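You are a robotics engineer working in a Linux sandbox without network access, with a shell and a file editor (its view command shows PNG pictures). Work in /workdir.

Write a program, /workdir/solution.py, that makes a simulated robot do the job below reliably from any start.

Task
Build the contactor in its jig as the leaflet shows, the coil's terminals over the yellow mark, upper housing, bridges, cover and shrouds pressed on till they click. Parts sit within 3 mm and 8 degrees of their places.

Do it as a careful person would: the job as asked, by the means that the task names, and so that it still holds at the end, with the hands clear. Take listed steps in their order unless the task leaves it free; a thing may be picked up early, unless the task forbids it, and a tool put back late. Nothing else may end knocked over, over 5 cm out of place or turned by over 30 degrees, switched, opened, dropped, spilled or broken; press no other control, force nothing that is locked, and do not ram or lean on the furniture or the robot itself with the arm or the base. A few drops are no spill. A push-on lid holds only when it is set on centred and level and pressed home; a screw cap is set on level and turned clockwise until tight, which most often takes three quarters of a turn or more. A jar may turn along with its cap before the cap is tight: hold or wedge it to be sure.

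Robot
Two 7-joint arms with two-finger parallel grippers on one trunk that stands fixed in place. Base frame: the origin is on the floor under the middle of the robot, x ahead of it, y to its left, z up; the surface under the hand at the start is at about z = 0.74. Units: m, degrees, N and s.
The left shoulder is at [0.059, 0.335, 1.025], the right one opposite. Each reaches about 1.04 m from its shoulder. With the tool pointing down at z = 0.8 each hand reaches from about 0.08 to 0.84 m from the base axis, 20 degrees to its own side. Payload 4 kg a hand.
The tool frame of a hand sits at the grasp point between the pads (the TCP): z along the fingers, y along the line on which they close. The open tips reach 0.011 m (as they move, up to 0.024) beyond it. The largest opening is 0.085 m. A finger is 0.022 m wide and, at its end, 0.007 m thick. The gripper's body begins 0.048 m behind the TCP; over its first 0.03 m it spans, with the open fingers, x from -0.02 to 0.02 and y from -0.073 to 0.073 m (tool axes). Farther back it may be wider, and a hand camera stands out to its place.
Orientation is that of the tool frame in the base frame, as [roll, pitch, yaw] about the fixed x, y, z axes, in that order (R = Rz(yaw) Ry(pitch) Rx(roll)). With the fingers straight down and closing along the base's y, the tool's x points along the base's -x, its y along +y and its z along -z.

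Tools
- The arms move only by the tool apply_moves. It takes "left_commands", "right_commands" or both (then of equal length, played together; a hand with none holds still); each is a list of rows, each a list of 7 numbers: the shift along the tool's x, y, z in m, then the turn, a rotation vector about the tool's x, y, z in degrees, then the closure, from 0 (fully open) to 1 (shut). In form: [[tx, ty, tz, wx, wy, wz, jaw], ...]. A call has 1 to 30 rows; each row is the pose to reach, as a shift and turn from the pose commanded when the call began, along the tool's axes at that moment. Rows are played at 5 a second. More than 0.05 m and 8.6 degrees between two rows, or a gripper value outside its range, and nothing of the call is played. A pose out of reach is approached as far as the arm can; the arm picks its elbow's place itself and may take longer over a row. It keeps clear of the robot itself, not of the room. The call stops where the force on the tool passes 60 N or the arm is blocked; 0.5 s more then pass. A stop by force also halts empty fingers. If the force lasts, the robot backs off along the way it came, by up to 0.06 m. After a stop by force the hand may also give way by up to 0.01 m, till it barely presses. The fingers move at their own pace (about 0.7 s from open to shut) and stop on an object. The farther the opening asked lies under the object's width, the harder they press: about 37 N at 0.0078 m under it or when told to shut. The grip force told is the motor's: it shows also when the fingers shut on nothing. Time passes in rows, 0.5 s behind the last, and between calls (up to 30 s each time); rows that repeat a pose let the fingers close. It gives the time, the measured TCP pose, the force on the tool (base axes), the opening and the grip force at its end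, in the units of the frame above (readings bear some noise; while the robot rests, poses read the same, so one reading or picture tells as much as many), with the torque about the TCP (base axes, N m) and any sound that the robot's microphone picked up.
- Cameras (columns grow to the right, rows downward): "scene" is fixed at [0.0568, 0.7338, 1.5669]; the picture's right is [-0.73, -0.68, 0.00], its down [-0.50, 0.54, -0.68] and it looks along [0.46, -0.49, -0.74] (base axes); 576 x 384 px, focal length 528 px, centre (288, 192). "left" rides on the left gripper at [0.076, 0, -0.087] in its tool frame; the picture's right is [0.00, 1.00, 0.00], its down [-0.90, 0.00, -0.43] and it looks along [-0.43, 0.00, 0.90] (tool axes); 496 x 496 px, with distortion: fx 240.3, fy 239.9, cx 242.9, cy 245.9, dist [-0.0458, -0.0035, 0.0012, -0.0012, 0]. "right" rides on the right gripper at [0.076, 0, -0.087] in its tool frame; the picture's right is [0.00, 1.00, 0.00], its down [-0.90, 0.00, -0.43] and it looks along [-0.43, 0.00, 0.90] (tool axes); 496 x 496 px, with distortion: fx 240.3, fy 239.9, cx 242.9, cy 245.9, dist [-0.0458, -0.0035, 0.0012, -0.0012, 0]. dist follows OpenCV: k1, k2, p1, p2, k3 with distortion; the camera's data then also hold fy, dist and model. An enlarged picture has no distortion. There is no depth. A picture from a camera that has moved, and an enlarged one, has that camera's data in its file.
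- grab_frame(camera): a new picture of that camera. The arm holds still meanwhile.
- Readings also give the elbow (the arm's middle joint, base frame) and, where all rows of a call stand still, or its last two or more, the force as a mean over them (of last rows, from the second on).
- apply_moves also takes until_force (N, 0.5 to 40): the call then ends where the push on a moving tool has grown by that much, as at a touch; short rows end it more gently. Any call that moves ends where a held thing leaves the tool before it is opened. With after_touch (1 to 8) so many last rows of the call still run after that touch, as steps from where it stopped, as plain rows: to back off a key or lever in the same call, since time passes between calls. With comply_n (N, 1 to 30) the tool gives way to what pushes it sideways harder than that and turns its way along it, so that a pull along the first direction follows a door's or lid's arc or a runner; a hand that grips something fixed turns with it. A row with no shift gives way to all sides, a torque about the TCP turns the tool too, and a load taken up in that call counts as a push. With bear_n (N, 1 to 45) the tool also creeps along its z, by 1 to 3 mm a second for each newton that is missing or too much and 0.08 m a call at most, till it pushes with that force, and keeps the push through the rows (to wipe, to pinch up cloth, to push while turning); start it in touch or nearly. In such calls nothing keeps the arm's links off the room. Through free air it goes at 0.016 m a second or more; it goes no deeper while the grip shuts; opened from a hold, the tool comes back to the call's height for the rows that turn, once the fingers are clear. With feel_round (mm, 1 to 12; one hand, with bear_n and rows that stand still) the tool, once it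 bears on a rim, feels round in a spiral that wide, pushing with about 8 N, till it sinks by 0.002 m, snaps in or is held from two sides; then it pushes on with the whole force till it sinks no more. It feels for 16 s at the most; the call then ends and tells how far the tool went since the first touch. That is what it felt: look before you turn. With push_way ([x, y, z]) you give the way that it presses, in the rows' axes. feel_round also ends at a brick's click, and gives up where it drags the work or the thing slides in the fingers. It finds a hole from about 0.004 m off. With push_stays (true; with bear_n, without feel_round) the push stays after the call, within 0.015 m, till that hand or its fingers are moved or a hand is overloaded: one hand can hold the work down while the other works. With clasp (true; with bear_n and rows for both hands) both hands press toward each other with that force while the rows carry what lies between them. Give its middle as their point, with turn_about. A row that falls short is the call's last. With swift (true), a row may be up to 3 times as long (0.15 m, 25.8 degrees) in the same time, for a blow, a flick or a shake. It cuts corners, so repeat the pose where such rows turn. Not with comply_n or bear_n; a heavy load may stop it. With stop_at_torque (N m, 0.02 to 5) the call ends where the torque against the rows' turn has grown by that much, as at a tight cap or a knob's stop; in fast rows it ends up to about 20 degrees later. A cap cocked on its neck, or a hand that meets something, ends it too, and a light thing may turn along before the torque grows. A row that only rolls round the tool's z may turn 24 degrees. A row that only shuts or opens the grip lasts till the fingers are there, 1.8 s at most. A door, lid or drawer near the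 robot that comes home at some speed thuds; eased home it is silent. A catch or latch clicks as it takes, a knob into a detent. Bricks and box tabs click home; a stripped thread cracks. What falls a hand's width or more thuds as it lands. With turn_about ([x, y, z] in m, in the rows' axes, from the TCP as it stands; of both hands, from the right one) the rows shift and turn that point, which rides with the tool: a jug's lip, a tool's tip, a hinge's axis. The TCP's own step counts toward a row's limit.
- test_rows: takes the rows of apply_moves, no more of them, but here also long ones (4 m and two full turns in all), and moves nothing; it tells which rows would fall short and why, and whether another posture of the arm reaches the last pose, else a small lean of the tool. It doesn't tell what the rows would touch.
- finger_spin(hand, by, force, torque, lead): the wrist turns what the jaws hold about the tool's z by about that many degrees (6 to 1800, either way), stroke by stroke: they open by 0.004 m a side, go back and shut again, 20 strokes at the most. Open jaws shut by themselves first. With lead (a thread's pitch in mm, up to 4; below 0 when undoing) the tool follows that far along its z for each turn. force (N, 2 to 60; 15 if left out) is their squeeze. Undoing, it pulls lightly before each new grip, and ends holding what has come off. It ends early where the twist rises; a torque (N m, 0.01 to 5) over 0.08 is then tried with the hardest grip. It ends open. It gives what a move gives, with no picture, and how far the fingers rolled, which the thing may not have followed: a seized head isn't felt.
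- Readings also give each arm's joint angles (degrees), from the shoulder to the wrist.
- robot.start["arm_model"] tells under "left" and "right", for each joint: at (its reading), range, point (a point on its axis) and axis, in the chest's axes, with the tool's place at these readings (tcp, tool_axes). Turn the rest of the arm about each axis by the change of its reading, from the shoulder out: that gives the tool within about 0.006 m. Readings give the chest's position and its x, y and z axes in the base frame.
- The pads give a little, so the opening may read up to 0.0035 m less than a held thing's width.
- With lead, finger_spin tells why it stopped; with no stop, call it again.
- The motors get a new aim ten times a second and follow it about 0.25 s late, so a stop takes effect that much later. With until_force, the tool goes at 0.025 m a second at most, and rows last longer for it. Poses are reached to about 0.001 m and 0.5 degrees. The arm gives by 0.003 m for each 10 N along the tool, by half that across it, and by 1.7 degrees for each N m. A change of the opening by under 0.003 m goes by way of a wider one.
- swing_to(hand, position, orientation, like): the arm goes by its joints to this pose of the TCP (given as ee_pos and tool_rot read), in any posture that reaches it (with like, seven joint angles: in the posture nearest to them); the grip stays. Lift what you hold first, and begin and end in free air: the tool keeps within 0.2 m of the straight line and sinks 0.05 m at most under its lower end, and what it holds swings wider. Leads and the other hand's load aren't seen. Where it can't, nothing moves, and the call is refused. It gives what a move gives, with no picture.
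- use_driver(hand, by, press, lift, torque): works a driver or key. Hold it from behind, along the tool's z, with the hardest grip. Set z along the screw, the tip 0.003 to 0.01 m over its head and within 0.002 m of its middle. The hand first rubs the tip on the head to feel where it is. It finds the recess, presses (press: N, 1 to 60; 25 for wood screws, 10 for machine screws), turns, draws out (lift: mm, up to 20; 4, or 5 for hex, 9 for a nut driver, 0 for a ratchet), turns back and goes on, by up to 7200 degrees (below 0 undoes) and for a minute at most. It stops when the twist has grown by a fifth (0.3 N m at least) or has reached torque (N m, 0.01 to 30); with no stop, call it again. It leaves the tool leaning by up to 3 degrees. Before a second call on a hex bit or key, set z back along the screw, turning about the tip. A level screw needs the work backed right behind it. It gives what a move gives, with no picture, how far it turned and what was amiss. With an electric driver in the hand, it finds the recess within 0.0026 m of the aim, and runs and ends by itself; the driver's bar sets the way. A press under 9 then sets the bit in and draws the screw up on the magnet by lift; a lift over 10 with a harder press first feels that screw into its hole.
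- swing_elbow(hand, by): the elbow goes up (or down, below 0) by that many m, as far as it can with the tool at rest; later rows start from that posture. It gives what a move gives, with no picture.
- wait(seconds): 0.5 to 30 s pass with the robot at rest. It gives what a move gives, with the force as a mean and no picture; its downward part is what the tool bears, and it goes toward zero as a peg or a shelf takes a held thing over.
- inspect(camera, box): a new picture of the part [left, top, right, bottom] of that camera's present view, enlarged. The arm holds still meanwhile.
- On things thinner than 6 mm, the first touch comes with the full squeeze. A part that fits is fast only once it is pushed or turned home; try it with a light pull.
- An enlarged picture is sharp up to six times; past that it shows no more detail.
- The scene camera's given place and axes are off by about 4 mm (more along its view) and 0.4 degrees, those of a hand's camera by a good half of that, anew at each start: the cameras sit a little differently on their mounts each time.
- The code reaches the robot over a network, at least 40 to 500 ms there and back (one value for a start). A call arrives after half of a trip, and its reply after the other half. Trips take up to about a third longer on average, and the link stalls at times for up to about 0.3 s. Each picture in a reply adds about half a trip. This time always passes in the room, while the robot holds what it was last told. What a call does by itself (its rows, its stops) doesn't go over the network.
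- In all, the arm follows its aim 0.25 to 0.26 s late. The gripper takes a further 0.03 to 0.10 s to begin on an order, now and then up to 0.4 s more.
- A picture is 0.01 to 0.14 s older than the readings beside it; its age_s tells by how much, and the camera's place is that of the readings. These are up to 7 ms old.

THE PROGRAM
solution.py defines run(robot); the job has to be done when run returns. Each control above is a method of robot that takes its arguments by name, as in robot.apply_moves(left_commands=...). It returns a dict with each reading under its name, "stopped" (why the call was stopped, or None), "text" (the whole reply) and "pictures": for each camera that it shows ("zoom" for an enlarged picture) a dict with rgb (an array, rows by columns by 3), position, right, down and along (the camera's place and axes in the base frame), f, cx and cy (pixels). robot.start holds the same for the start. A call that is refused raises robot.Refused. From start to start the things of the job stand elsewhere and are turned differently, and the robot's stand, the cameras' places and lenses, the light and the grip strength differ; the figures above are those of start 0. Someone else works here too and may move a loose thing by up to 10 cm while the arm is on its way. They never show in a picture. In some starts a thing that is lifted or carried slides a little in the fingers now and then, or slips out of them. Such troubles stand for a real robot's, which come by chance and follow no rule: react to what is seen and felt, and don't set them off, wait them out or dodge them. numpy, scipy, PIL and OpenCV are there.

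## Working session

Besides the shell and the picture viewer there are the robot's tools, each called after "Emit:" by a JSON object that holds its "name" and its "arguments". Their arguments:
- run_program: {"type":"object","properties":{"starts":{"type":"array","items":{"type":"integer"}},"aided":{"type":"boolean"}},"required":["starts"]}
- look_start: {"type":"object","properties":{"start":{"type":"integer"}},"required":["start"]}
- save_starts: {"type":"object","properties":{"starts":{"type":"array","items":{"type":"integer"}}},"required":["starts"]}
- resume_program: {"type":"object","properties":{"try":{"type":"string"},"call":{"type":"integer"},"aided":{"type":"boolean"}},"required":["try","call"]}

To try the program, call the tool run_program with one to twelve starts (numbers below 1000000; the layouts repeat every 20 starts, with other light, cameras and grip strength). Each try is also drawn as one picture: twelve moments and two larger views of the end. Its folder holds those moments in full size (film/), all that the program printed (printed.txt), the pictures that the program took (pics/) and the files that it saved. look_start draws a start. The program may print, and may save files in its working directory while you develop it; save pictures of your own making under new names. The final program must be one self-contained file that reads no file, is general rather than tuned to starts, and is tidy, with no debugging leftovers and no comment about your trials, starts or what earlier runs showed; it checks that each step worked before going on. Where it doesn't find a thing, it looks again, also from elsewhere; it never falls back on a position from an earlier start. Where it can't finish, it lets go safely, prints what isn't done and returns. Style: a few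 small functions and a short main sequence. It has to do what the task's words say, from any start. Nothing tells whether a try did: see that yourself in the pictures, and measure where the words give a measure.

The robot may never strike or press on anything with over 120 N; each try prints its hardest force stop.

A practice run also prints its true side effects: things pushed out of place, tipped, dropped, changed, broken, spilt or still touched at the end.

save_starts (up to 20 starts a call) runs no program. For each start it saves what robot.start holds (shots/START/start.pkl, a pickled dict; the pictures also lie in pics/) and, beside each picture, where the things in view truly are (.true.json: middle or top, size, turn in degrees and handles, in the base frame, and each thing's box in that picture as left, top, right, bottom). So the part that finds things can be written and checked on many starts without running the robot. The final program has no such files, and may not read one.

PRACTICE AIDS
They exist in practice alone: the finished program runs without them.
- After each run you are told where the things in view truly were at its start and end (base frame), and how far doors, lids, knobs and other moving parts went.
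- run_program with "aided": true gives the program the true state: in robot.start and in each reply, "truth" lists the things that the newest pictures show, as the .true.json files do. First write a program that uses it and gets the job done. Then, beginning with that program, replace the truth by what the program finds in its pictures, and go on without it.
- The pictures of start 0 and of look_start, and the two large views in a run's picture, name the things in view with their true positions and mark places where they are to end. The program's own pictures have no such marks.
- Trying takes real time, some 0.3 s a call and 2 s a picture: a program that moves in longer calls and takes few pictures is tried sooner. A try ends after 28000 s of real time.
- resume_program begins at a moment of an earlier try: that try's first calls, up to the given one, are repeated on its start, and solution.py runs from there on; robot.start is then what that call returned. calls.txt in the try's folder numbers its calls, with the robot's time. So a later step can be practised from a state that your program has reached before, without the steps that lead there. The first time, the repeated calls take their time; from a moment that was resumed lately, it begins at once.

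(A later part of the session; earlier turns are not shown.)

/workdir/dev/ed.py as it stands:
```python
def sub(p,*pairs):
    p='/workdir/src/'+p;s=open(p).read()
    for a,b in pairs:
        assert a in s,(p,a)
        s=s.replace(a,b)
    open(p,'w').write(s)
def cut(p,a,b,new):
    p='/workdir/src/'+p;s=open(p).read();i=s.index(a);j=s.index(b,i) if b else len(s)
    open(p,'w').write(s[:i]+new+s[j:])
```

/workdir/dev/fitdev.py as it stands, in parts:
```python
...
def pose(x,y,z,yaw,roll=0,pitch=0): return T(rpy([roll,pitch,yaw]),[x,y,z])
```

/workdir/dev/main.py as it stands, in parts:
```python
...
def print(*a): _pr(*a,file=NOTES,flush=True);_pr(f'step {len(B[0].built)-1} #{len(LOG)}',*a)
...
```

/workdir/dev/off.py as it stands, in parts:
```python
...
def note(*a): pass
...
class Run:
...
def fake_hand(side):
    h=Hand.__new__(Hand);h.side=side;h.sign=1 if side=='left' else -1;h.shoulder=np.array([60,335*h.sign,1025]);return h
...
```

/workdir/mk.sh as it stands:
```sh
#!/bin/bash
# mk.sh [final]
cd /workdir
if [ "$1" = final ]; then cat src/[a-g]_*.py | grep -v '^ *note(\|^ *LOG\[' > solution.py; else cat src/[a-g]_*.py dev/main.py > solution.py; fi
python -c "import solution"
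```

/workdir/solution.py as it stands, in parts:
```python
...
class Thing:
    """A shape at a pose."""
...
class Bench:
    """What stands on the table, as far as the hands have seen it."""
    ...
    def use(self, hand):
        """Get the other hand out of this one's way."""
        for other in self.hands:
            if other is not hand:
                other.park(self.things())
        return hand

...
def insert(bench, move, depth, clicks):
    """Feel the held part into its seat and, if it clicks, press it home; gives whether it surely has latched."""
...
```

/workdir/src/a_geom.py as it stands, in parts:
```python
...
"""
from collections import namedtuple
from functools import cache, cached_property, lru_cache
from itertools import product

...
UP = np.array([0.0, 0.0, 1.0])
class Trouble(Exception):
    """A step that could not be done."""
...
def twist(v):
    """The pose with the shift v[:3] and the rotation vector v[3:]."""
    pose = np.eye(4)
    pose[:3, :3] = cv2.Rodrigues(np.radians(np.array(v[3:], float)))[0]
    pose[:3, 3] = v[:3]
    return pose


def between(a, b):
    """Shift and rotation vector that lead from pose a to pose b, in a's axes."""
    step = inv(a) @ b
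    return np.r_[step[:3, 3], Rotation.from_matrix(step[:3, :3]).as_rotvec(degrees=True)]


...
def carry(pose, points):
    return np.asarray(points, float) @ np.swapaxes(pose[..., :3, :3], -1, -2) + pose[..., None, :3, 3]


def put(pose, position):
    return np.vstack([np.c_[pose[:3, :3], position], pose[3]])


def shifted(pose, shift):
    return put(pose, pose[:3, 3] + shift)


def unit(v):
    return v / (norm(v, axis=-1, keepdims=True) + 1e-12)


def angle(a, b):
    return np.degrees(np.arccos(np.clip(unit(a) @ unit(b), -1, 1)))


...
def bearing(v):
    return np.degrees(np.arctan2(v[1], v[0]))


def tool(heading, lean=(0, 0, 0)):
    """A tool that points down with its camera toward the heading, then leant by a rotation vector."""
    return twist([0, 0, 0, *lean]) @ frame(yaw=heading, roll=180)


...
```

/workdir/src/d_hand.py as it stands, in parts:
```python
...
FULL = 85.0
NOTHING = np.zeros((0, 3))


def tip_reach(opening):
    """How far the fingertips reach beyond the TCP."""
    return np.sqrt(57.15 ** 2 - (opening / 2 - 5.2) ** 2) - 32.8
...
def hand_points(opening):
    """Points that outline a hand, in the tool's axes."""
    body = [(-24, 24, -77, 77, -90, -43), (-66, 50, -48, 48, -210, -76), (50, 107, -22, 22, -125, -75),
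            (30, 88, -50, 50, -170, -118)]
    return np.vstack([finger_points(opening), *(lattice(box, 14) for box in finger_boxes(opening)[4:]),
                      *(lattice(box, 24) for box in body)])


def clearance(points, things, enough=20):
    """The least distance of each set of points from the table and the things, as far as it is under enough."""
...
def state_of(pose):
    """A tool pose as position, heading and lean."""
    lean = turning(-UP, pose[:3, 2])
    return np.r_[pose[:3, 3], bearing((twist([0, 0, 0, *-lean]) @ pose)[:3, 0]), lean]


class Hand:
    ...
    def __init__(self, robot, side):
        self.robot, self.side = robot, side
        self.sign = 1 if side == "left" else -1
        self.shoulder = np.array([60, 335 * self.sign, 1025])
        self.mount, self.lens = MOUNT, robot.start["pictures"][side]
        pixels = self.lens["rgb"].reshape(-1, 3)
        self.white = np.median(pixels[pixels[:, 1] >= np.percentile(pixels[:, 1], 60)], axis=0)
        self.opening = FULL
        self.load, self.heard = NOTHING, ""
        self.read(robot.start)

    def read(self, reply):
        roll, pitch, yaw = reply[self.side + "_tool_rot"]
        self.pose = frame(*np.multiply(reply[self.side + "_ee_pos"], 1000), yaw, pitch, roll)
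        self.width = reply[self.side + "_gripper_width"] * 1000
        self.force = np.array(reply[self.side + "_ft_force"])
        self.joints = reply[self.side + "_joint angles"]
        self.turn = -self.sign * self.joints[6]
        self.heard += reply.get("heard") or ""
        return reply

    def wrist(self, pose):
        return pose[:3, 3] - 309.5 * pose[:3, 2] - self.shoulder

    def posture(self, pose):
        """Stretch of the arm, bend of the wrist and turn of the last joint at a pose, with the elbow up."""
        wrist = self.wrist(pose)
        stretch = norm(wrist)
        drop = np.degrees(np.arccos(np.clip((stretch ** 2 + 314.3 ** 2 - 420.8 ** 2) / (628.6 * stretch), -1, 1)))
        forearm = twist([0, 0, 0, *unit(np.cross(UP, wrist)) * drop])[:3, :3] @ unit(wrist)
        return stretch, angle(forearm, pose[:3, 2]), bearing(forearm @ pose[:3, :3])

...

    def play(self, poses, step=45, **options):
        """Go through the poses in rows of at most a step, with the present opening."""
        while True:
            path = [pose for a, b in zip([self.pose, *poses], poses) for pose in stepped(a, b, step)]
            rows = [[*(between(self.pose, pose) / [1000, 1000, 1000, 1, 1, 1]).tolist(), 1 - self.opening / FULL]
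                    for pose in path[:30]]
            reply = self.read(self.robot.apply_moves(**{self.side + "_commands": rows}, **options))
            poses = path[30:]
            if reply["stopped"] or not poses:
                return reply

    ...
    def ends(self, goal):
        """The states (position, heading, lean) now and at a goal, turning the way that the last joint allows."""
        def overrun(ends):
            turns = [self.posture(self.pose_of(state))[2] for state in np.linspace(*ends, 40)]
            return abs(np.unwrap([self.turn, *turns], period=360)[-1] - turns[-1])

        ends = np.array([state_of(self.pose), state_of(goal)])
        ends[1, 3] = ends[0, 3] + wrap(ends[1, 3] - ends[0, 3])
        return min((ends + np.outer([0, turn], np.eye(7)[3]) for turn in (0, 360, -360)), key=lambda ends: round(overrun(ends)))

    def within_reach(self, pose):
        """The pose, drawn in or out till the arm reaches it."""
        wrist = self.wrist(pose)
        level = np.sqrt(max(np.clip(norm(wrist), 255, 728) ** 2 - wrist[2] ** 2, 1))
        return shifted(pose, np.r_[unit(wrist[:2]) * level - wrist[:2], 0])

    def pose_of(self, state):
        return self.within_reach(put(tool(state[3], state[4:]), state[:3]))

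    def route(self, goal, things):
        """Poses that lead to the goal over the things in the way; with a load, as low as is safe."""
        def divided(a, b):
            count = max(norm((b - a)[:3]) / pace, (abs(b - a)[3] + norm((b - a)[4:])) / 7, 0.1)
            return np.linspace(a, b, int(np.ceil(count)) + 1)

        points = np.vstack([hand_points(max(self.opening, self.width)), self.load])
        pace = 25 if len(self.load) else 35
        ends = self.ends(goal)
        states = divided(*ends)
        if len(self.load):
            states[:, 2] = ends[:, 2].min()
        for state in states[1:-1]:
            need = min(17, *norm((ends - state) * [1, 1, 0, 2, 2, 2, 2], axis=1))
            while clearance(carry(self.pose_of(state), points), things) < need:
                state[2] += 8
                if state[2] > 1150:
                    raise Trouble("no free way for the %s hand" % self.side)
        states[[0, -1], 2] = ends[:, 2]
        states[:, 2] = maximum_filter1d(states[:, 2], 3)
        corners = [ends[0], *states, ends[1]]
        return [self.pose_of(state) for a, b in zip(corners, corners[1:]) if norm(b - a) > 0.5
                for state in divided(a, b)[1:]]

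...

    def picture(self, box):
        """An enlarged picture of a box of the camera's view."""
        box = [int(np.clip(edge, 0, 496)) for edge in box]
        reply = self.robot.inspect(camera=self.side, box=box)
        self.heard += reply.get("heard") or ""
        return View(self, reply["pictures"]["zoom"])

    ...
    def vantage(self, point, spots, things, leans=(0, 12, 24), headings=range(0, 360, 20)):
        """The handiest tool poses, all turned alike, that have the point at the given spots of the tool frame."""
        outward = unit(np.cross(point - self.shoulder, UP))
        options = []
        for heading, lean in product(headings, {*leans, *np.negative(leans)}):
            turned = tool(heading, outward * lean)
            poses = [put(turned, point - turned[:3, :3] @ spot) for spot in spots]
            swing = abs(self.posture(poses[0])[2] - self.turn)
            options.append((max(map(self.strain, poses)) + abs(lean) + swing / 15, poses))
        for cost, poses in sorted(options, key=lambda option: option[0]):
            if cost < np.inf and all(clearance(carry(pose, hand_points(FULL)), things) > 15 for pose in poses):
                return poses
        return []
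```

```bash
cd /workdir; python - <<'E'
import sys;sys.path.insert(0,'dev')
from ed import *
f='d_hand.py'
sub(f,("        self.turn = -self.sign * self.joints[6]\n","        self.roll = self.sign * (self.joints[4] - self.joints[6])\n"),
("        self.mount, self.lens","        self.rest = put(tool(self.sign * 30), (330, self.sign * 540, 1050))\n        self.mount, self.lens"),
("            swing = abs(self.posture(poses[0])[2] - self.turn)","            swing = abs(self.posture(poses[0]).roll - self.roll)"),
("NOTHING = np.zeros((0, 3))\n","""NOTHING = np.zeros((0, 3))
EASY_JOINTS = [0, 5, 0, 100, 0, 75, 0]
# An arm with its elbow up: shoulder to wrist, the wrist's bend (below 0 backward), its last joint, and all its roll.
Posture = namedtuple("Posture", "stretch bend turn roll")
"""))
cut(f,"    def posture(","    def play(",'''    def across(self, pose):
        """The level axis about which a lean of the tool bends the wrist further."""
        return unit(np.cross(UP, self.wrist(pose)))

    def posture(self, pose):
        stretch, across = norm(self.wrist(pose)), self.across(pose)
        drop = np.degrees(np.arccos(np.clip((stretch ** 2 + 314.3 ** 2 - 420.8 ** 2) / (628.6 * stretch), -1, 1)))
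        forearm = twist([0, 0, 0, *across * drop])[:3, :3] @ unit(self.wrist(pose))
        swivel = pose[:3, 2] @ np.c_[np.cross(across, forearm), across]
        way = 1 if abs(bearing(swivel)) < 100 else -1
        turn = bearing(way * forearm @ pose[:3, :3])
        return Posture(stretch, way * angle(forearm, pose[:3, 2]), turn, turn + bearing(way * swivel))

    def strain(self, pose):
        """A cost for poses near the arm's limits; infinite beyond them."""
        stretch, bend, turn, roll = self.posture(pose)
        if not (255 < stretch < 726 and 18 < abs(bend) < 110 and abs(turn) < 160):
            return np.inf
        return max(0, stretch - 700) / 4 + max(0, abs(turn) - 110, abs(roll) - 110) / 3 + max(0, 35 - bend) / 2

''')
sub(f,('''turning the way that the last joint allows."""''','''turning the way that the wrist allows."""'''),
('''            turns = [self.posture(self.pose_of(state))[2] for state in np.linspace(*ends, 40)]
            return abs(np.unwrap([self.turn, *turns], period=360)[-1] - turns[-1])''',
'''            rolls = [self.posture(self.pose_of(state)).roll for state in np.linspace(*ends, 40)]
            return round(abs(np.unwrap([self.roll, *rolls], period=360)[-1] - rolls[-1]))'''),
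('''        return min((ends + np.outer([0, turn], np.eye(7)[3]) for turn in (0, 360, -360)), key=lambda ends: round(overrun(ends)))''',
'''        return min((ends + np.outer([0, turn], np.eye(7)[3]) for turn in (0, 360, -360)), key=overrun)'''))
cut(f,"    def route(","    def picture(",'''    def eased(self, state, bend, points, room, things):
        """A state leant till the wrist has so much bend, and raised till the hand's points have so much room."""
        while self.posture(self.pose_of(state)).bend < bend:
            state[4:] += 2 * self.across(self.pose_of(state))
        while clearance(carry(self.pose_of(state), points), things) < room:
            state[2] += 8
            if state[2] > 1150:
                raise Trouble("no free way for the %s hand" % self.side)
        return state

    def route(self, goal, things):
        """Poses that lead to the goal over the things in the way; with a load, as low as is safe."""
        def divided(a, b):
            count = max(norm((b - a)[:3]) / pace, (abs(b - a)[3] + norm((b - a)[4:])) / 7, 0.1)
            return np.linspace(a, b, int(np.ceil(count)) + 1)

        points = np.vstack([hand_points(max(self.opening, self.width)), self.load])
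        pace = 25 if len(self.load) else 35
        ends, bends = self.ends(goal), [self.posture(pose).bend for pose in (self.pose, goal)]
        states = divided(*ends)
        if len(self.load):
            states[:, 2] = ends[:, 2].min()
        for state in states[1:-1]:
            far = norm((ends - state) * [1, 1, 0, 2, 2, 2, 2], axis=1)
            state[:] = self.eased(state, min(35, *(bends + far / 8)), points, min(17, *far), things)
        states[[0, -1], 2] = ends[:, 2]
        states[:, 2] = maximum_filter1d(states[:, 2], 3)
        corners = [ends[0], *states, ends[1]]
        return [self.pose_of(state) for a, b in zip(corners, corners[1:]) if norm(b - a) > 0.5
                for state in divided(a, b)[1:]]

    def head_for(self, goal, things):
        """Follow a route; gives how far the goal is still off."""
        stopped = self.play(self.route(goal, things) + [goal])["stopped"]
        if stopped:
            raise Trouble("the %s hand was stopped (%s)" % (self.side, stopped))
        return norm(between(self.pose, goal))

    def untangle(self):
        """Rise, and swing by the joints to the place of rest, into an easy posture."""
        high = shifted(self.pose, UP * (self.rest - self.pose)[2, 3])
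        self.play([self.within_reach(high), self.within_reach(put(high, (high + self.rest)[:3, 3] / 2))])
        note("untangle", self.side, np.array(self.joints), self.pose[:3, 3])
        if self.pose[2, 3] > self.rest[2, 3] - 80:
            with suppress(self.robot.Refused):
                self.read(self.robot.swing_to(hand=self.side, position=(self.rest[:3, 3] / 1000).tolist(),
                                              orientation=[180, 0, self.sign * 30], like=EASY_JOINTS))
        note("untangled", self.side, np.array(self.joints), self.pose[:3, 3])

    def travel(self, goal, things, within=8):
        """Go to a pose, mending a wrist that is bent backward, an elbow that has strayed or an arm that is stuck."""
        if self.joints[5] < 0 and not len(self.load):
            self.untangle()
        self.head_for(goal, things)
        roomy = not len(self.load) and clearance(carry(self.pose, hand_points(FULL)), things, 40) > 35
        if roomy and abs(self.joints[2]) > 35:
            self.read(self.robot.swing_elbow(hand=self.side, by=0.3))
            note("swung", between(self.pose, goal), self.joints[2])
        if norm(between(self.pose, goal)) > 8 and self.head_for(goal, things) > within:
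            self.untangle()
            if self.head_for(goal, things) > within:
                raise Trouble("the %s hand did not get there" % self.side)

    def park(self, things):
        if norm(between(self.pose, self.rest)) > 20:
            self.travel(self.rest, things, 100)

''')
sub('a_geom.py',("from collections import namedtuple\n","from collections import namedtuple\nfrom contextlib import suppress\n"))
sub(f,("        outward = unit(np.cross(point - self.shoulder, UP))","        outward = unit(np.cross(point - self.shoulder, UP))"))
E
grep -n "posture\|\.turn\b" src/*.py dev/main.py
python - <<'E'
import sys;sys.path.insert(0,'/workdir/dev')
from off import *
R=Run('023_start0')
T=[(t.name,t.pose.round(4).tolist()) for t in R.things(118) if t.name in('leaflet','base','housing')]
P={n:np.array(R.L[n-1]['tool']).round(5).tolist() for n in range(109,122)}
P[89]=np.array(R.L[88]['tool']).round(5).tolist()
R3=Run('023_start3');R9=Run('023_start9');R19=Run('022_start19')
P[141]=R3.L[140]['tool'];P[142]=R3.L[141]['tool'];P[143]=R3.L[142]['tool'] if len(R3.L)>142 else P[120];P[177]=R9.L[176]['tool'];P[213]=R19.L[112]['tool']
open('/tmp/ov.py','w').write(f'''
T={T}
P={P}
def run(robot):
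    global NOTES
    NOTES=open('notes.txt','w')
    bench=Bench(robot);L,Rr=bench.hands
    things=[Thing(a,np.array(p)) for a,p in T]
    L.park(things);Rr.park(things)
    def go(h,n,dz=0,load=False,mirror=False):
        g=shifted(np.array(P[n]),dz*UP)
        if mirror: M=np.diag([1,-1,1,1.]);g=M@g@M
        h.load=np.array([[0,0,25.]]) if load else NOTHING
        try: h.travel(g,things)
        except Trouble as e: note('TROUBLE',e)
        note(n,h.side,CLOCK[0],np.array(h.posture(g)),np.array(h.joints),h.roll,norm(between(h.pose,g)))
    for h,m in (Rr,False),(L,True):
        bench.use(h)
        go(h,116,20,0,m);go(h,117,20,0,m);go(h,119,40,1,m);go(h,120,0,0,m);go(h,121,0,0,m)
        go(h,141,40,0,m);go(h,142,20,1,m);go(h,143,0,0,m)
        go(h,177,50,0,m);go(h,120,0,1,m);go(h,121,0,0,m)
        go(h,213,50,0,m);go(h,119,40,1,m);go(h,121,0,0,m)
        go(h,89,50,0,not m);go(h,116,50,1,m);go(h,121,0,0,m)
''')
E
cd /workdir; ./mk.sh; cat /tmp/ov.py >> solution.py
```

```text
src/d_hand.py:85:    def posture(self, pose):
src/d_hand.py:96:        stretch, bend, turn, roll = self.posture(pose)
src/d_hand.py:131:            rolls = [self.posture(self.pose_of(state)).roll for state in np.linspace(*ends, 40)]
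src/d_hand.py:149:        while self.posture(self.pose_of(state)).bend < bend:
src/d_hand.py:165:        ends, bends = self.ends(goal), [self.posture(pose).bend for pose in (self.pose, goal)]
src/d_hand.py:186:        """Rise, and swing by the joints to the place of rest, into an easy posture."""
src/d_hand.py:241:            swing = abs(self.posture(poses[0]).roll - self.roll)
src/f_plan.py:74:    """A cost for the arm's posture and the tool's slant with a part at a pose."""
dev/main.py:41:        note('FELL SHORT',between(s.pose,goal),np.array(s.joints),s.posture(goal),goal[:3,3],LAST[0]);raise
```

Emit:
{"name": "run_program", "arguments": {"starts": [0]}}

```text
start 0: the program ran to its end; ended at 385 s after 95 calls; force stops 0; side effects: none; picture: runs/025_start0/film.png
truly, at the start (base frame, m): magnet core middle [0.689, 0.266, 0.763], turned 168.0 degrees; blue bobbin middle [0.406, 0.173, 0.756], turned -59.0 degrees; return spring middle [0.572, 0.586, 0.746], turned -179.0 degrees; red armature middle [0.365, 0.346, 0.766], turned -141.0 degrees; fixed contact middle [0.497, 0.182, 0.747], turned 140.0 degrees; fixed contact middle [0.388, -0.222, 0.747], turned -161.0 degrees; fixed contact middle [0.516, -0.324, 0.747], turned 144.0 degrees; fixed contact middle [0.697, 0.051, 0.747], turned 41.0 degrees; fixed contact middle [0.652, -0.216, 0.755], turned -167.0 degrees; fixed contact middle [0.432, 0.005, 0.755], turned 98.0 degrees; upper housing middle [0.574, 0.275, 0.768], turned 141.0 degrees; contact bridge middle [0.569, -0.228, 0.755], turned -36.0 degrees; contact bridge middle [0.46, 0.108, 0.747], turned 12.0 degrees; contact bridge middle [0.536, -0.007, 0.751], turned 144.0 degrees; arc cover middle [0.622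, 0.518, 0.757], turned 9.0 degrees; terminal shroud middle [0.628, -0.02, 0.755], turned -26.0 degrees
truly, at the end (base frame, m): magnet core middle [0.689, 0.266, 0.763], turned 168.0 degrees; blue bobbin middle [0.406, 0.173, 0.756], turned -59.0 degrees; return spring middle [0.572, 0.586, 0.746], turned -179.0 degrees; red armature middle [0.365, 0.346, 0.766], turned -141.0 degrees; fixed contact middle [0.497, 0.182, 0.747], turned 140.0 degrees; fixed contact middle [0.388, -0.222, 0.747], turned -161.0 degrees; fixed contact middle [0.516, -0.324, 0.747], turned 144.0 degrees; fixed contact middle [0.697, 0.051, 0.747], turned 41.0 degrees; fixed contact middle [0.652, -0.216, 0.755], turned -167.0 degrees; fixed contact middle [0.432, 0.005, 0.755], turned 98.0 degrees; upper housing middle [0.574, 0.275, 0.768], turned 141.0 degrees; contact bridge middle [0.569, -0.228, 0.755], turned -36.0 degrees; contact bridge middle [0.46, 0.108, 0.747], turned 12.0 degrees; contact bridge middle [0.536, -0.007, 0.751], turned 144.0 degrees; arc cover middle [0.622, 0.518, 0.757], turned 9.0 degrees; terminal shroud middle [0.628, -0.02, 0.755], turned -26.0 degrees
```

```bash
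cd /workdir; cat runs/025_start0/notes.txt | cut -c1-200
```

```text
#0 116 right 18.10 [434.2  43.5 -10.3 -10.1] [ -7.1  27.3   5.2 108.9  -3.9  44.1  -5.9] -2.00 1.06
#0 117 right 23.10 [430.5  44.7 -41.   18.6] [-29.5  42.5   1.4 110.  -60.2  45.7 -39.9] 20.30 1.69
#0 119 right 44.30 [608.2  48.   99.1  56.4] [ 50.4  48.1 -10.7  70.1  52.5  51.1  94. ] 41.50 1.05
#0 120 right 49.80 [701.3  87.1  14.7  14.9] [43.2 57.4 -7.3 36.4  5.9 86.5 12.9] 7.00 0.79
#0 121 right 51.60 [693.6  85.3  19.8  19.9] [31.8 55.  -6.5 41.   5.1 83.9 17.7] 12.60 2.88
#0 141 right 64.10 [481.   28.1 -63.8  12.4] [-26.4  46.6  12.   99.5 -82.   35.8 -61.7] 20.30 0.92
#0 142 right 84.00 [415.6  20.3  76.5  -0. ] [  81.4   64.8   91.   115.5  -92.    50.7 -136. ] -44.00 2.35
#0 swung [ 13.8  58.6 -12.7  21.3   4.4 114. ] 104.70
#0 untangle right [  77.    78.2  109.4  104.   -86.6   79.3 -175.5] [578.9 -97.7 912.8]
#0 untangled right [  77.    78.2  109.4  104.   -86.6   79.3 -175.5] [578.9 -97.7 912.8]
#0 FELL SHORT [ 19.9  57.3  -0.4  21.4   4.5 114. ] [  77.    78.2  109.4  104.   -86.6   79.3 -175.5] (587.20 56.56 2.61 -4.57) [585.7 -37.4 914.9] clock: 90.9 left_ee_pos: [0.3294, 0.5398, 1.0494] l
#0 TROUBLE the right hand did not get there
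#0 143 right 90.90 [587.2  56.6   2.6  -4.6] [  77.    78.2  109.4  104.   -86.6   79.3 -175.5] -88.90 130.98
#0 swung [ 1.1  1.3 -0.6  0.2  0.1 -0.2] 42.50
#0 177 right 97.80 [ 269.   -32.1 -179.3 -174.4] [  76.    40.1   42.5  141.9 -145.6   40.   -43.3] 102.30 1.84
#0 120 right 115.90 [701.3  87.1  14.7  14.9] [  39.7   58.2  -20.9   36.5 -162.5  -87.1 -171.4] -8.90 0.88
#0 untangle right [  -5.5   15.   -33.    90.8 -171.7  -76.8 -148. ] [ 429.6 -195.7 1051.2]
#0 untangled right [-25.    5.1  14.7 100.5  -1.6  74.5  10.1] [ 330.3 -540.1 1050.4]
#0 121 right 134.80 [693.6  85.3  19.8  19.9] [ 30.   55.7 -12.5  40.4  10.3  84.7  15.6] 5.30 4.17
#0 213 right 140.30 [ 387.5  -22.8 -139.3  -65.1] [ 27.9  37.    1.  118.5 107.6  21.5  40. ] -67.60 1.82
#0 119 right 144.90 [608.2  48.   99.1  56.4] [ 47.6  48.8 -16.5  69.5  56.6  53.9  92.2] 35.60 1.70
#0 121 right 150.50 [693.6  85.3  19.8  19.9] [ 30.6  55.2 -10.9  40.3   9.1  84.9  16.5] 7.40 1.40
#0 swung [-0.2  0.3 -0.1  0.   0.1  0.1] -48.60
#0 89 right 163.10 [347.3 -40.9 162.5  84.8] [ -18.    54.3  -48.6  124.9   44.8   -6.7 -153.6] -198.40 0.41
#0 untangle right [ -39.5   77.1 -129.7   96.5   64.9  117.5  175.2] [ 453.8 -318.1 1009.7]
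#0 untangled right [-25.6   5.2  13.7 100.3  -1.1  74.7   9.5] [ 330.  -540.5 1050.6]
#0 116 right 193.20 [445.3  48.7 -10.4 -10.1] [ -2.9  24.1  10.2 107.4  -5.9  48.8  -4.2] 1.70 1.95
#0 121 right 197.10 [693.6  85.3  19.8  19.9] [30.9 55.5 -9.1 39.6  7.3 85.2 17.3] 10.00 1.61
#0 116 left 204.50 [434.2  43.5  10.3  10.1] [-10.8  27.4  -0.3 109.1   0.4  43.3 -10.4] 10.80 2.52
#0 117 left 209.60 [430.5  44.7  41.  -18.6] [-34.3  42.9  -5.4 109.4 -55.1  42.4 -44.2] -10.90 1.22
#0 119 left 231.40 [608.2  48.  -99.1 -56.4] [ 47.1  48.9 -17.7  70.   58.4  53.9  91.2] -32.80 1.06
#0 120 left 236.80 [701.3  87.1 -14.7 -14.9] [ 41.3  57.7 -14.2  36.2  11.7  87.   10.6] 1.10 1.38
#0 121 left 238.70 [693.6  85.3 -19.8 -19.9] [ 29.8  56.1 -13.3  39.2  10.8  85.7  15.9] -5.10 1.14
#0 141 left 251.40 [481.   28.1  63.8 -12.4] [-35.5  46.5  -2.4  99.  -73.   27.  -65.8] -7.20 0.47
#0 142 left 271.00 [415.6  20.3 -76.5   0. ] [  82.2   66.4   92.4  115.5  -92.4   51.7 -136.7] 44.30 1.56
#0 swung [  13.6  -58.1  -12.3  -21.4    4.3 -114. ] 105.50
#0 untangle left [  76.8   78.8  109.9  103.9  -87.1   80.  -175.7] [579.6  96.4 912. ]
#0 untangled left [  76.8   78.8  109.9  103.9  -87.1   80.  -175.7] [579.6  96.4 912. ]
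#0 FELL SHORT [  19.6  -56.1   -1.2  -21.4    4.3 -114. ] [  76.8   78.7  109.9  103.9  -87.1   80.  -175.6] (587.20 56.56 -2.61 4.57) [585.7  37.4 914.9] clock: 277.3 left_ee_pos: [0.5795, 0.0964, 0.
#0 TROUBLE the left hand did not get there
#0 143 left 277.30 [587.2  56.6  -2.6   4.6] [  76.8   78.7  109.9  103.9  -87.1   80.  -175.6] 88.50 130.40
#0 swung [-0.  -1.4  0.7  0.  -0.1 -0.2] 46.80
#0 177 left 284.10 [269.  -32.1 179.3 174.4] [  79.1   41.4   46.8  142.2 -142.5   41.3  -46.8] -95.70 1.54
#0 120 left 302.40 [701.3  87.1 -14.7 -14.9] [  40.    58.3  -19.9   36.2 -163.2  -87.2 -171.2] 8.00 0.81
#0 untangle left [  -5.1   14.8  -32.1   91.1 -172.1  -76.5 -148.1] [ 429.1  195.9 1050.2]
#0 untangled left [-25.2   5.   14.4 100.6  -1.4  74.4   9.7] [ 329.9  540.3 1050.2]
#0 121 left 321.90 [693.6  85.3 -19.8 -19.9] [ 29.9  55.5 -12.7  40.2  10.1  84.9  16. ] -5.90 1.55
#0 213 left 327.60 [387.5 -22.8 139.3  65.1] [ 27.7  37.1   0.2 118.5 106.5  22.5  40.6] 65.90 0.93
#0 119 left 332.70 [608.2  48.  -99.1 -56.4] [ 47.8  48.6 -16.4  70.1  57.   53.7  92. ] -35.00 1.69
#0 121 left 338.30 [693.6  85.3 -19.8 -19.9] [ 30.5  55.3 -11.   40.3   9.   84.6  16.6] -7.60 0.79
#0 swung [-0.  -1.   0.5 -0.   0.2  0. ] -48.80
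#0 89 left 351.00 [ 347.3  -40.9 -162.5  -84.8] [ -18.2   54.4  -48.8  124.9   43.6   -6.6 -152.4] 196.00 1.09
#0 untangle left [ -39.9   78.6 -129.7   97.6   65.9  117.6  175.3] [455.  321.9 999.9]
#0 untangled left [-23.1   5.1  16.4 100.6  -1.3  74.5   9.6] [ 330.2  539.9 1050. ]
#0 116 left 380.90 [445.3  48.7  10.4  10.1] [ -2.5  24.1  11.2 107.4  -6.2  49.   -3.4] -2.80 1.05
#0 121 left 384.80 [693.6  85.3 -19.8 -19.9] [31.4 55.3 -8.5 39.9  6.8 84.8 17.2] -10.40 2.58
```

```bash
cd /workdir; cat > /tmp/t4.py <<'E'
import sys;sys.path.insert(0,'/workdir/dev')
from off import *
exec(open('/tmp/ov.py').read().split('def run')[0])
things=[Thing(a,np.array(p)) for a,p in T]
h=fake_hand('right');h.opening=h.width=85;h.load=np.array([[0,0,25.]])
h.pose=shifted(np.array(P[141]),40*UP);h.roll=20
for p in h.route(shifted(np.array(P[142]),20*UP),things): print(state_of(p).round(),np.round(h.posture(p)))
E
python /tmp/t4.py; sed -n 12,24p runs/025_start0/calls.txt
```

```text
[ 642. -546.  810. -169.   11.  -35.    0.] [488.  29. -74.  -4.]
[ 641. -542.  810. -172.   12.  -33.    0.] [495.  30. -83. -19.]
[ 640. -538.  810. -175.   13.  -31.    0.] [502.  32. -92. -33.]
[ 640. -534.  810. -179.   14.  -29.    0.] [ 509.   33. -101.  -46.]
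[ 639. -530.  810.  178.   14.  -29.    0.] [ 511.   34. -107.  -53.]
[ 639. -526.  810.  174.   15.  -28.    0.] [ 513.   35. -112.  -61.]
[ 638. -522.  810.  171.   15.  -27.    0.] [ 516.   35. -118.  -68.]
[ 637. -518.  810.  168.   15.  -26.    0.] [ 518.   36. -123.  -75.]
[ 637. -514.  810.  164.   16.  -25.    0.] [ 520.   37. -129.  -82.]
[ 636. -510.  810.  161.   16.  -24.    0.] [ 523.   38. -134.  -89.]
[ 636. -506.  810.  157.   16.  -24.    0.] [ 520.   37. -138.  -93.]
[ 635. -502.  810.  154.   16.  -24.    0.] [ 517.   36. -141.  -96.]
[ 635. -498.  810.  151.   15.  -24.    0.] [ 515.   36. -145. -100.]
[ 634. -494.  810.  147.   15.  -24.    0.] [ 512.   35. -148. -103.]
[ 633. -490.  810.  144.   15.  -23.    0.] [ 515.   36. -154. -110.]
[ 633. -486.  810.  140.   16.  -22.    0.] [ 517.   37. -159. -117.]
[ 632. -482.  810.  137.   15.  -22.    0.] [ 515.   36. -163. -121.]
[ 632. -478.  810.  134.   15.  -22.    0.] [ 512.   36. -167. -125.]
[ 631. -474.  810.  130.   15.  -21.    0.] [ 515.   37. -172. -132.]
[ 631. -470.  810.  127.   16.  -20.    0.] [ 518.   37. -178. -139.]
[ 630. -466.  810.  123.   15.  -20.    0.] [516.  37. 178. 217.]
[ 629. -462.  810.  120.   15.  -20.    0.] [513.  36. 175. 214.]
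[ 629. -458.  810.  117.   15.  -20.    0.] [511.  36. 171. 210.]
[ 628. -454.  810.  113.   15.  -20.    0.] [509.  35. 167. 206.]
[ 628. -450.  810.  110.   15.  -19.    0.] [512.  36. 161. 198.]
[ 627. -446.  810.  106.   15.  -18.    0.] [515.  37. 156. 191.]
[ 627. -442.  810.  103.   15.  -18.    0.] [512.  36. 152. 187.]
[ 626. -438.  810.  100.   14.  -18.    0.] [510.  36. 148. 183.]
[ 625. -434.  810.   96.   15.  -17.    0.] [513.  37. 142. 176.]
[ 625. -430.  810.   93.   15.  -16.    0.] [517.  38. 137. 169.]
[ 624. -426.  810.   89.   14.  -16.    0.] [515.  37. 133. 164.]
[ 624. -422.  810.   86.   14.  -16.    0.] [513.  37. 129. 160.]
[ 623. -418.  810.   83.   14.  -16.    0.] [511.  36. 125. 156.]
[ 622. -414.  810.   79.   13.  -16.    0.] [509.  36. 120. 151.]
[ 622. -410.  810.   76.   13.  -15.    0.] [512.  37. 115. 144.]
[ 621. -406.  810.   72.   13.  -13.    0.] [516.  38. 109. 137.]
[ 621. -402.  810.   69.   13.  -13.    0.] [514.  37. 105. 132.]
[ 620. -398.  810.   66.   13.  -13.    0.] [512.  37. 101. 128.]
[ 620. -394.  810.   62.   12.  -13.    0.] [511.  36.  97. 123.]
[ 619. -390.  810.   59.   12.  -13.    0.] [509.  36.  92. 118.]
[ 618. -386.  810.   55.   12.  -12.    0.] [513.  37.  87. 111.]
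[ 618. -382.  810.   52.   12.  -11.    0.] [517.  38.  81. 104.]
[ 617. -378.  810.   49.   11.  -11.    0.] [515.  38.  77.  99.]
[ 617. -374.  810.   45.   11.  -11.    0.] [514.  37.  73.  94.]
[ 616. -370.  810.   42.   11.  -11.    0.] [512.  37.  68.  89.]
[ 616. -366.  810.   38.   10.  -11.    0.] [511.  37.  64.  84.]
[ 615. -362.  810.   35.   10.  -11.    0.] [510.  36.  59.  78.]
[ 614. -358.  810.   31.    9.  -11.    0.] [508.  36.  54.  73.]
[ 614. -354.  810.   28.    9.  -11.    0.] [507.  35.  50.  68.]
[ 613. -350.  810.   25.    9.  -11.    0.] [506.  35.  45.  63.]
[ 613. -346.  810.   21.    8.  -10.    0.] [510.  36.  40.  56.]
[ 612. -342.  810.   18.    8.   -9.    0.] [515.  38.  34.  49.]
[ 612. -338.  810.   14.    8.   -9.    0.] [514.  38.  30.  44.]
[ 611. -334.  810.   11.    7.   -9.    0.] [513.  37.  25.  38.]
[ 610. -330.  810.    8.    7.   -9.    0.] [512.  37.  20.  33.]
[ 610. -326.  810.    4.    6.   -9.    0.] [511.  37.  16.  27.]
[ 609. -322.  810.    1.    6.   -9.    0.] [510.  36.  11.  21.]
[ 609. -318.  810.   -3.    5.   -9.    0.] [509.  36.   6.  16.]
[ 608. -314.  810.   -6.    5.   -9.    0.] [509.  36.   1.  10.]
[ 607. -310.  810.   -9.    5.   -9.    0.] [508.  36.  -3.   4.]
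[ 607. -306.  810.  -13.    4.   -9.    0.] [507.  36.  -8.  -1.]
[ 606. -302.  810.  -16.    4.   -9.    0.] [507.  36. -13.  -7.]
[ 606. -298.  810.  -20.    3.   -9.    0.] [506.  35. -18. -13.]
[ 605. -294.  810.  -23.    3.   -9.    0.] [506.  35. -23. -19.]
[ 605. -290.  810.  -26.    2.   -9.    0.] [506.  35. -28. -25.]
[ 604. -286.  810.  -30.    2.   -9.    0.] [505.  35. -33. -30.]
[ 603. -282.  810.  -33.    1.   -9.    0.] [505.  35. -37. -36.]
[ 603. -278.  810.  -37.    1.   -9.    0.] [505.  35. -42. -42.]
[ 602. -274.  810.  -40.    1.   -9.    0.] [505.  35. -47. -48.]
[ 602. -270.  810.  -43.    0.   -9.    0.] [505.  35. -52. -54.]
[ 601. -266.  810.  -47.   -0.   -9.    0.] [505.  35. -57. -60.]
[ 601. -262.  810.  -50.   -1.   -9.    0.] [505.  35. -62. -66.]
[ 600. -258.  810.  -54.   -1.   -9.    0.] [505.  35. -67. -72.]
[ 599. -254.  810.  -57.   -2.   -9.    0.] [505.  35. -72. -77.]
[ 599. -250.  810.  -60.   -2.  -10.    0.] [505.  35. -77. -83.]
[ 598. -246.  810.  -64.   -2.  -10.    0.] [505.  35. -82. -89.]
[ 598. -242.  810.  -67.   -3.  -10.    0.] [506.  36. -86. -95.]
[ 597. -238.  810.  -71.   -3.  -10.    0.] [ 506.   36.  -91. -101.]
[ 596. -234.  810.  -74.   -4.  -10.    0.] [ 506.   36.  -96. -106.]
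[ 596. -230.  810.  -77.   -4.  -10.    0.] [ 507.   36. -101. -112.]
[ 595. -226.  810.  -81.   -5.  -10.    0.] [ 507.   36. -106. -118.]
[ 595. -222.  810.  -84.   -5.  -10.    0.] [ 508.   37. -110. -123.]
[ 594. -218.  810.  -88.   -5.  -10.    0.] [ 509.   37. -115. -129.]
[ 594. -214.  810.  -91.   -6.  -10.    0.] [ 509.   37. -120. -135.]
[ 593. -210.  810.  -94.   -6.  -11.    0.] [ 510.   37. -125. -140.]
[ 592. -206.  810.  -98.   -7.  -11.    0.] [ 511.   38. -129. -146.]
[ 592. -202.  810. -101.   -7.  -11.    0.] [ 512.   38. -134. -151.]
[ 591. -198.  810. -105.   -8.  -11.    0.] [ 512.   38. -139. -156.]
[ 591. -194.  810. -108.   -8.  -12.    0.] [ 508.   37. -144. -163.]
[ 590. -190.  810. -112.   -8.  -13.    0.] [ 504.   36. -150. -170.]
[ 590. -186.  810. -115.   -8.  -13.    0.] [ 505.   36. -154. -175.]
[ 589. -182.  810. -118.   -8.  -13.    0.] [ 506.   36. -159. -181.]
[ 588. -178.  810. -122.   -9.  -13.    0.] [ 507.   37. -163. -186.]
[ 588. -174.  810. -125.   -9.  -14.    0.] [ 508.   37. -168. -191.]
[ 587. -170.  810. -129.   -9.  -15.    0.] [ 504.   36. -173. -198.]
[ 587. -166.  810. -132.   -9.  -16.    0.] [ 500.   35. -179. -205.]
[ 586. -162.  810. -135.   -9.  -17.    0.] [496.  34. 175. 147.]
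[ 586. -158.  810. -139.   -9.  -18.    0.] [492.  33. 170. 139.]
[ 585. -154.  810. -142.   -9.  -19.    0.] [488.  32. 164. 131.]
[ 584. -150.  810. -146.   -8.  -20.    0.] [484.  30. 157. 123.]
[ 584. -146.  810. -149.   -8.  -21.    0.] [481.  29. 151. 115.]
[ 583. -142.  810. -152.   -8.  -22.    0.] [477.  29. 145. 106.]
[ 583. -138.  810. -156.   -8.  -23.    0.] [473.  28. 138.  97.]
[ 582. -134.  810. -159.   -7.  -24.    0.] [470.  27. 132.  88.]
[ 581. -130.  810. -163.   -7.  -25.    0.] [466.  26. 125.  78.]
[ 581. -126.  810. -166.   -7.  -25.    0.] [463.  25. 118.  69.]
[ 581. -124.  832. -168.   -7.  -26.    0.] [464.  27. 120.  73.]
[ 580. -122.  853. -169.   -6.  -26.    0.] [467.  29. 121.  78.]
[ 580. -120.  874. -171.   -6.  -27.    0.] [470.  31. 123.  82.]
[ 580. -118.  895. -173.   -6.  -27.    0.] [475.  33. 124.  85.]
[ 579. -115.  895. -175.   -4.  -31.    0.] [455.  28. 112.  66.]
[ 579. -113.  895. -177.   -2.  -34.    0.] [435.  23.  97.  38.]
[ 579. -110.  895. -180.    0.  -37.    0.] [416.  20.  76.  -0.]
12 51.6 s apply_moves
13 58.3 s apply_moves
14 64.1 s apply_moves
15 70.4 s apply_moves
16 71.2 s apply_moves
17 72.0 s apply_moves
18 72.8 s apply_moves
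19 79.4 s apply_moves
20 84.0 s apply_moves
21 86.9 s apply_moves
22 87.9 s swing_elbow
23 89.0 s apply_moves
24 90.0 s apply_moves
```

```bash
cd /workdir; python - <<'E'
import sys;sys.path.insert(0,'dev')
from ed import *
f='d_hand.py'
sub(f,("self.sign * (self.joints[4] - self.joints[6])","-self.sign * (self.joints[4] + self.joints[6])"),
("turn + bearing(way * swivel))","turn - bearing(way * swivel))"))
E
./mk.sh; cat /tmp/ov.py >> solution.py
```

```text
(no output)
```

Emit:
{"name": "run_program", "arguments": {"starts": [0], "aided": true}}

```text
start 0: the program ran to its end; ended at 367 s after 75 calls; force stops 0; side effects: none; picture: runs/026_start0/film.png
truly, at the start (base frame, m): magnet core middle [0.689, 0.266, 0.763], turned 168.0 degrees; blue bobbin middle [0.406, 0.173, 0.756], turned -59.0 degrees; return spring middle [0.572, 0.586, 0.746], turned -179.0 degrees; red armature middle [0.365, 0.346, 0.766], turned -141.0 degrees; fixed contact middle [0.497, 0.182, 0.747], turned 140.0 degrees; fixed contact middle [0.388, -0.222, 0.747], turned -161.0 degrees; fixed contact middle [0.516, -0.324, 0.747], turned 144.0 degrees; fixed contact middle [0.697, 0.051, 0.747], turned 41.0 degrees; fixed contact middle [0.652, -0.216, 0.755], turned -167.0 degrees; fixed contact middle [0.432, 0.005, 0.755], turned 98.0 degrees; upper housing middle [0.574, 0.275, 0.768], turned 141.0 degrees; contact bridge middle [0.569, -0.228, 0.755], turned -36.0 degrees; contact bridge middle [0.46, 0.108, 0.747], turned 12.0 degrees; contact bridge middle [0.536, -0.007, 0.751], turned 144.0 degrees; arc cover middle [0.622, 0.518, 0.757], turned 9.0 degrees; terminal shroud middle [0.628, -0.02, 0.755], turned -26.0 degrees
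truly, at the end (base frame, m): magnet core middle [0.689, 0.266, 0.763], turned 168.0 degrees; blue bobbin middle [0.406, 0.173, 0.756], turned -59.0 degrees; return spring middle [0.572, 0.586, 0.746], turned -179.0 degrees; red armature middle [0.365, 0.346, 0.766], turned -141.0 degrees; fixed contact middle [0.497, 0.182, 0.747], turned 140.0 degrees; fixed contact middle [0.388, -0.222, 0.747], turned -161.0 degrees; fixed contact middle [0.516, -0.324, 0.747], turned 144.0 degrees; fixed contact middle [0.697, 0.051, 0.747], turned 41.0 degrees; fixed contact middle [0.652, -0.216, 0.755], turned -167.0 degrees; fixed contact middle [0.432, 0.005, 0.755], turned 98.0 degrees; upper housing middle [0.574, 0.275, 0.768], turned 141.0 degrees; contact bridge middle [0.569, -0.228, 0.755], turned -36.0 degrees; contact bridge middle [0.46, 0.108, 0.747], turned 12.0 degrees; contact bridge middle [0.536, -0.007, 0.751], turned 144.0 degrees; arc cover middle [0.622, 0.518, 0.757], turned 9.0 degrees; terminal shroud middle [0.628, -0.02, 0.755], turned -26.0 degrees
```

```bash
cd /workdir; cat runs/026_start0/notes.txt | cut -c1-200
```

```text
#0 116 right 18.20 [434.2  43.5 -10.3 -10.6] [ -7.   27.4   5.3 109.   -3.7  43.9  -6.1] -9.80 1.31
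#0 117 right 23.20 [ 430.5   44.7  -41.  -100.6] [-29.4  42.8   1.6 109.5 -59.6  46.1 -40.5] -100.10 0.42
#0 119 right 44.20 [608.2  48.   99.1 141.8] [ 50.2  48.3 -11.1  69.5  52.1  51.8  94.6] 146.70 0.67
#0 120 right 49.70 [701.3  87.1  14.7  14.4] [43.1 56.8 -7.4 37.9  6.  85.2 12.7] 18.70 2.43
#0 121 right 51.50 [693.6  85.3  19.8  19.6] [31.9 55.2 -6.6 40.4  5.2 84.5 17.7] 22.90 2.58
#0 141 right 64.00 [ 481.    28.1  -63.8 -140. ] [-26.8  46.6  11.5  99.4 -81.6  35.6 -61.8] -143.40 0.97
#0 142 right 87.80 [415.6  20.3  76.5 153. ] [ 36.1  29.3   3.7 113.6  76.1  18.2  76.9] 153.00 0.47
#0 143 right 94.30 [587.2  56.6   2.6   9.8] [34.6 39.1  4.5 75.5  3.6 56.4  5.4] 9.00 1.79
#0 swung [-0.3  0.  -0.2 -0.  -0.   0.2] -20.50
#0 177 right 103.80 [ 269.   -32.1 -179.3 -184.3] [  30.7   36.3  -20.5  140.4  -21.9  -35.5 -158.3] -180.20 0.41
#0 120 right 112.70 [701.3  87.1  14.7  14.4] [ 36.4  59.8 -33.2  36.8  28.   88.    4.2] 32.20 1.33
#0 121 right 114.50 [693.6  85.3  19.8  19.6] [ 25.   58.3 -31.8  38.4  26.7  88.   10.2] 36.90 1.05
#0 213 right 124.50 [ 387.5  -22.8 -139.3 -213.5] [  43.3   38.1   22.4  119.2  -60.5   -9.9 -156.6] -217.10 0.75
#0 119 right 139.40 [608.2  48.   99.1 141.8] [ 50.2  48.2 -11.5  69.9  53.3  51.9  93.5] 146.80 0.58
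#0 121 right 145.00 [693.6  85.3  19.8  19.6] [31.8 55.3 -6.6 39.9  5.1 84.8 17.9] 23.00 1.16
#0 89 right 153.90 [347.3 -40.9 162.5 240.1] [ -6.4  46.1 -30.3 125.2  75.2 -20.7 171.8] 247.00 0.47
#0 116 right 166.10 [445.3  48.7 -10.4 -10.6] [  34.8   40.4   71.4  108.2  136.8  -64.3 -146.3] -9.50 2.39
#0 untangle right [  39.8   27.3   93.    98.2  152.3  -84.1 -143.2] [ 397.8 -468.9 1050.7]
#0 untangled right [-17.1   4.9  23.  100.9  -2.   74.3  10.6] [ 330.1 -539.8 1050.3]
#0 121 right 189.10 [693.6  85.3  19.8  19.6] [ 29.9  55.7 -12.2  39.6   9.5  85.3  16.4] 25.90 0.81
#0 116 left 196.60 [434.2  43.5  10.3  10.6] [-10.8  27.3  -0.4 109.3   0.3  43.1 -10.1] 9.80 1.76
#0 117 left 201.70 [430.5  44.7  41.  100.6] [-34.5  43.3  -5.3 109.  -55.1  42.7 -44. ] 99.10 1.70
#0 119 left 223.30 [ 608.2   48.   -99.1 -141.8] [ 46.9  49.2 -17.8  69.2  57.5  54.4  92.4] -149.90 2.08
#0 120 left 228.70 [701.3  87.1 -14.7 -14.4] [ 41.6  57.4 -13.7  36.7  11.7  86.5  10.4] -22.10 1.37
#0 121 left 230.70 [693.6  85.3 -19.8 -19.6] [ 29.9  54.9 -13.   41.6  10.6  84.1  15.4] -26.00 3.71
#0 141 left 243.20 [481.   28.1  63.8 140. ] [-34.3  46.5  -0.1  99.  -74.9  28.8 -64.4] 139.30 0.76
#0 142 left 266.60 [ 415.6   20.3  -76.5 -153. ] [ 19.9  31.3 -19.  112.8  84.6  29.3  72.1] -156.70 1.27
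#0 143 left 275.60 [587.2  56.6  -2.6  -9.8] [ 25.7  40.1 -11.3  74.8  15.6  57.7  -2.7] -12.90 0.98
#0 swung [-0.1  0.2  0.2 -0.1  0.2 -0.2] -11.20
#0 177 left 285.10 [269.  -32.1 179.3 184.3] [  37.4   35.   -11.2  140.8  -13.4  -34.1 -168. ] 181.40 0.45
#0 120 left 294.10 [701.3  87.1 -14.7 -14.4] [ 36.3  60.4 -35.4  35.8  30.1  89.1   4.1] -34.20 1.19
#0 swung [ 0.8  1.4  1.5 -0.1  0.  -0.2] -16.20
#0 121 left 297.50 [693.6  85.3 -19.8 -19.6] [ 28.8  55.8 -16.2  39.9  13.3  85.3  15.1] -28.40 2.24
#0 213 left 307.60 [387.5 -22.8 139.3 213.5] [  43.1   38.3   21.7  119.   -61.7  -10.7 -155.4] 217.10 1.64
#0 119 left 323.30 [ 608.2   48.   -99.1 -141.8] [ 50.5  47.9 -10.7  70.2  52.2  51.3  94.1] -146.30 0.82
#0 121 left 328.90 [693.6  85.3 -19.8 -19.6] [32.3 54.7 -5.4 41.1  4.6 83.9 18.1] -22.70 1.51
#0 89 left 337.80 [ 347.3  -40.9 -162.5 -240.1] [ -6.7  46.2 -30.6 125.   76.3 -20.4 170.3] -246.60 0.76
#0 116 left 349.70 [445.3  48.7  10.4  10.6] [  34.8   40.4   71.5  108.3  136.9  -64.4 -146.9] 10.00 1.76
#0 untangle left [  38.9   27.6   92.9   97.8  152.1  -84.6 -143.2] [ 397.7  471.6 1051.5]
#0 untangled left [-18.3   5.   22.2 100.8  -2.2  74.6  11. ] [ 329.3  540.2 1050.2]
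#0 121 left 367.10 [693.6  85.3 -19.8 -19.6] [ 30.2  56.1 -12.2  39.3  10.   85.3  16.1] -26.10 3.04
```

```bash
cd /workdir; python - <<'E'
import sys;sys.path.insert(0,'dev')
from ed import *
f='d_hand.py'
sub(f,("def untangle(self):","def untangle(self, things):"),("self.untangle()","self.untangle(things)"),
("        self.play([self.within_reach(high), self.within_reach(put(high, (high + self.rest)[:3, 3] / 2))])\n",
"        self.play([self.within_reach(high)])\n        self.head_for(put(self.rest, (high + self.rest)[:3, 3] / 2), things)\n"))
E
./mk.sh
```

```text
(no output)
```

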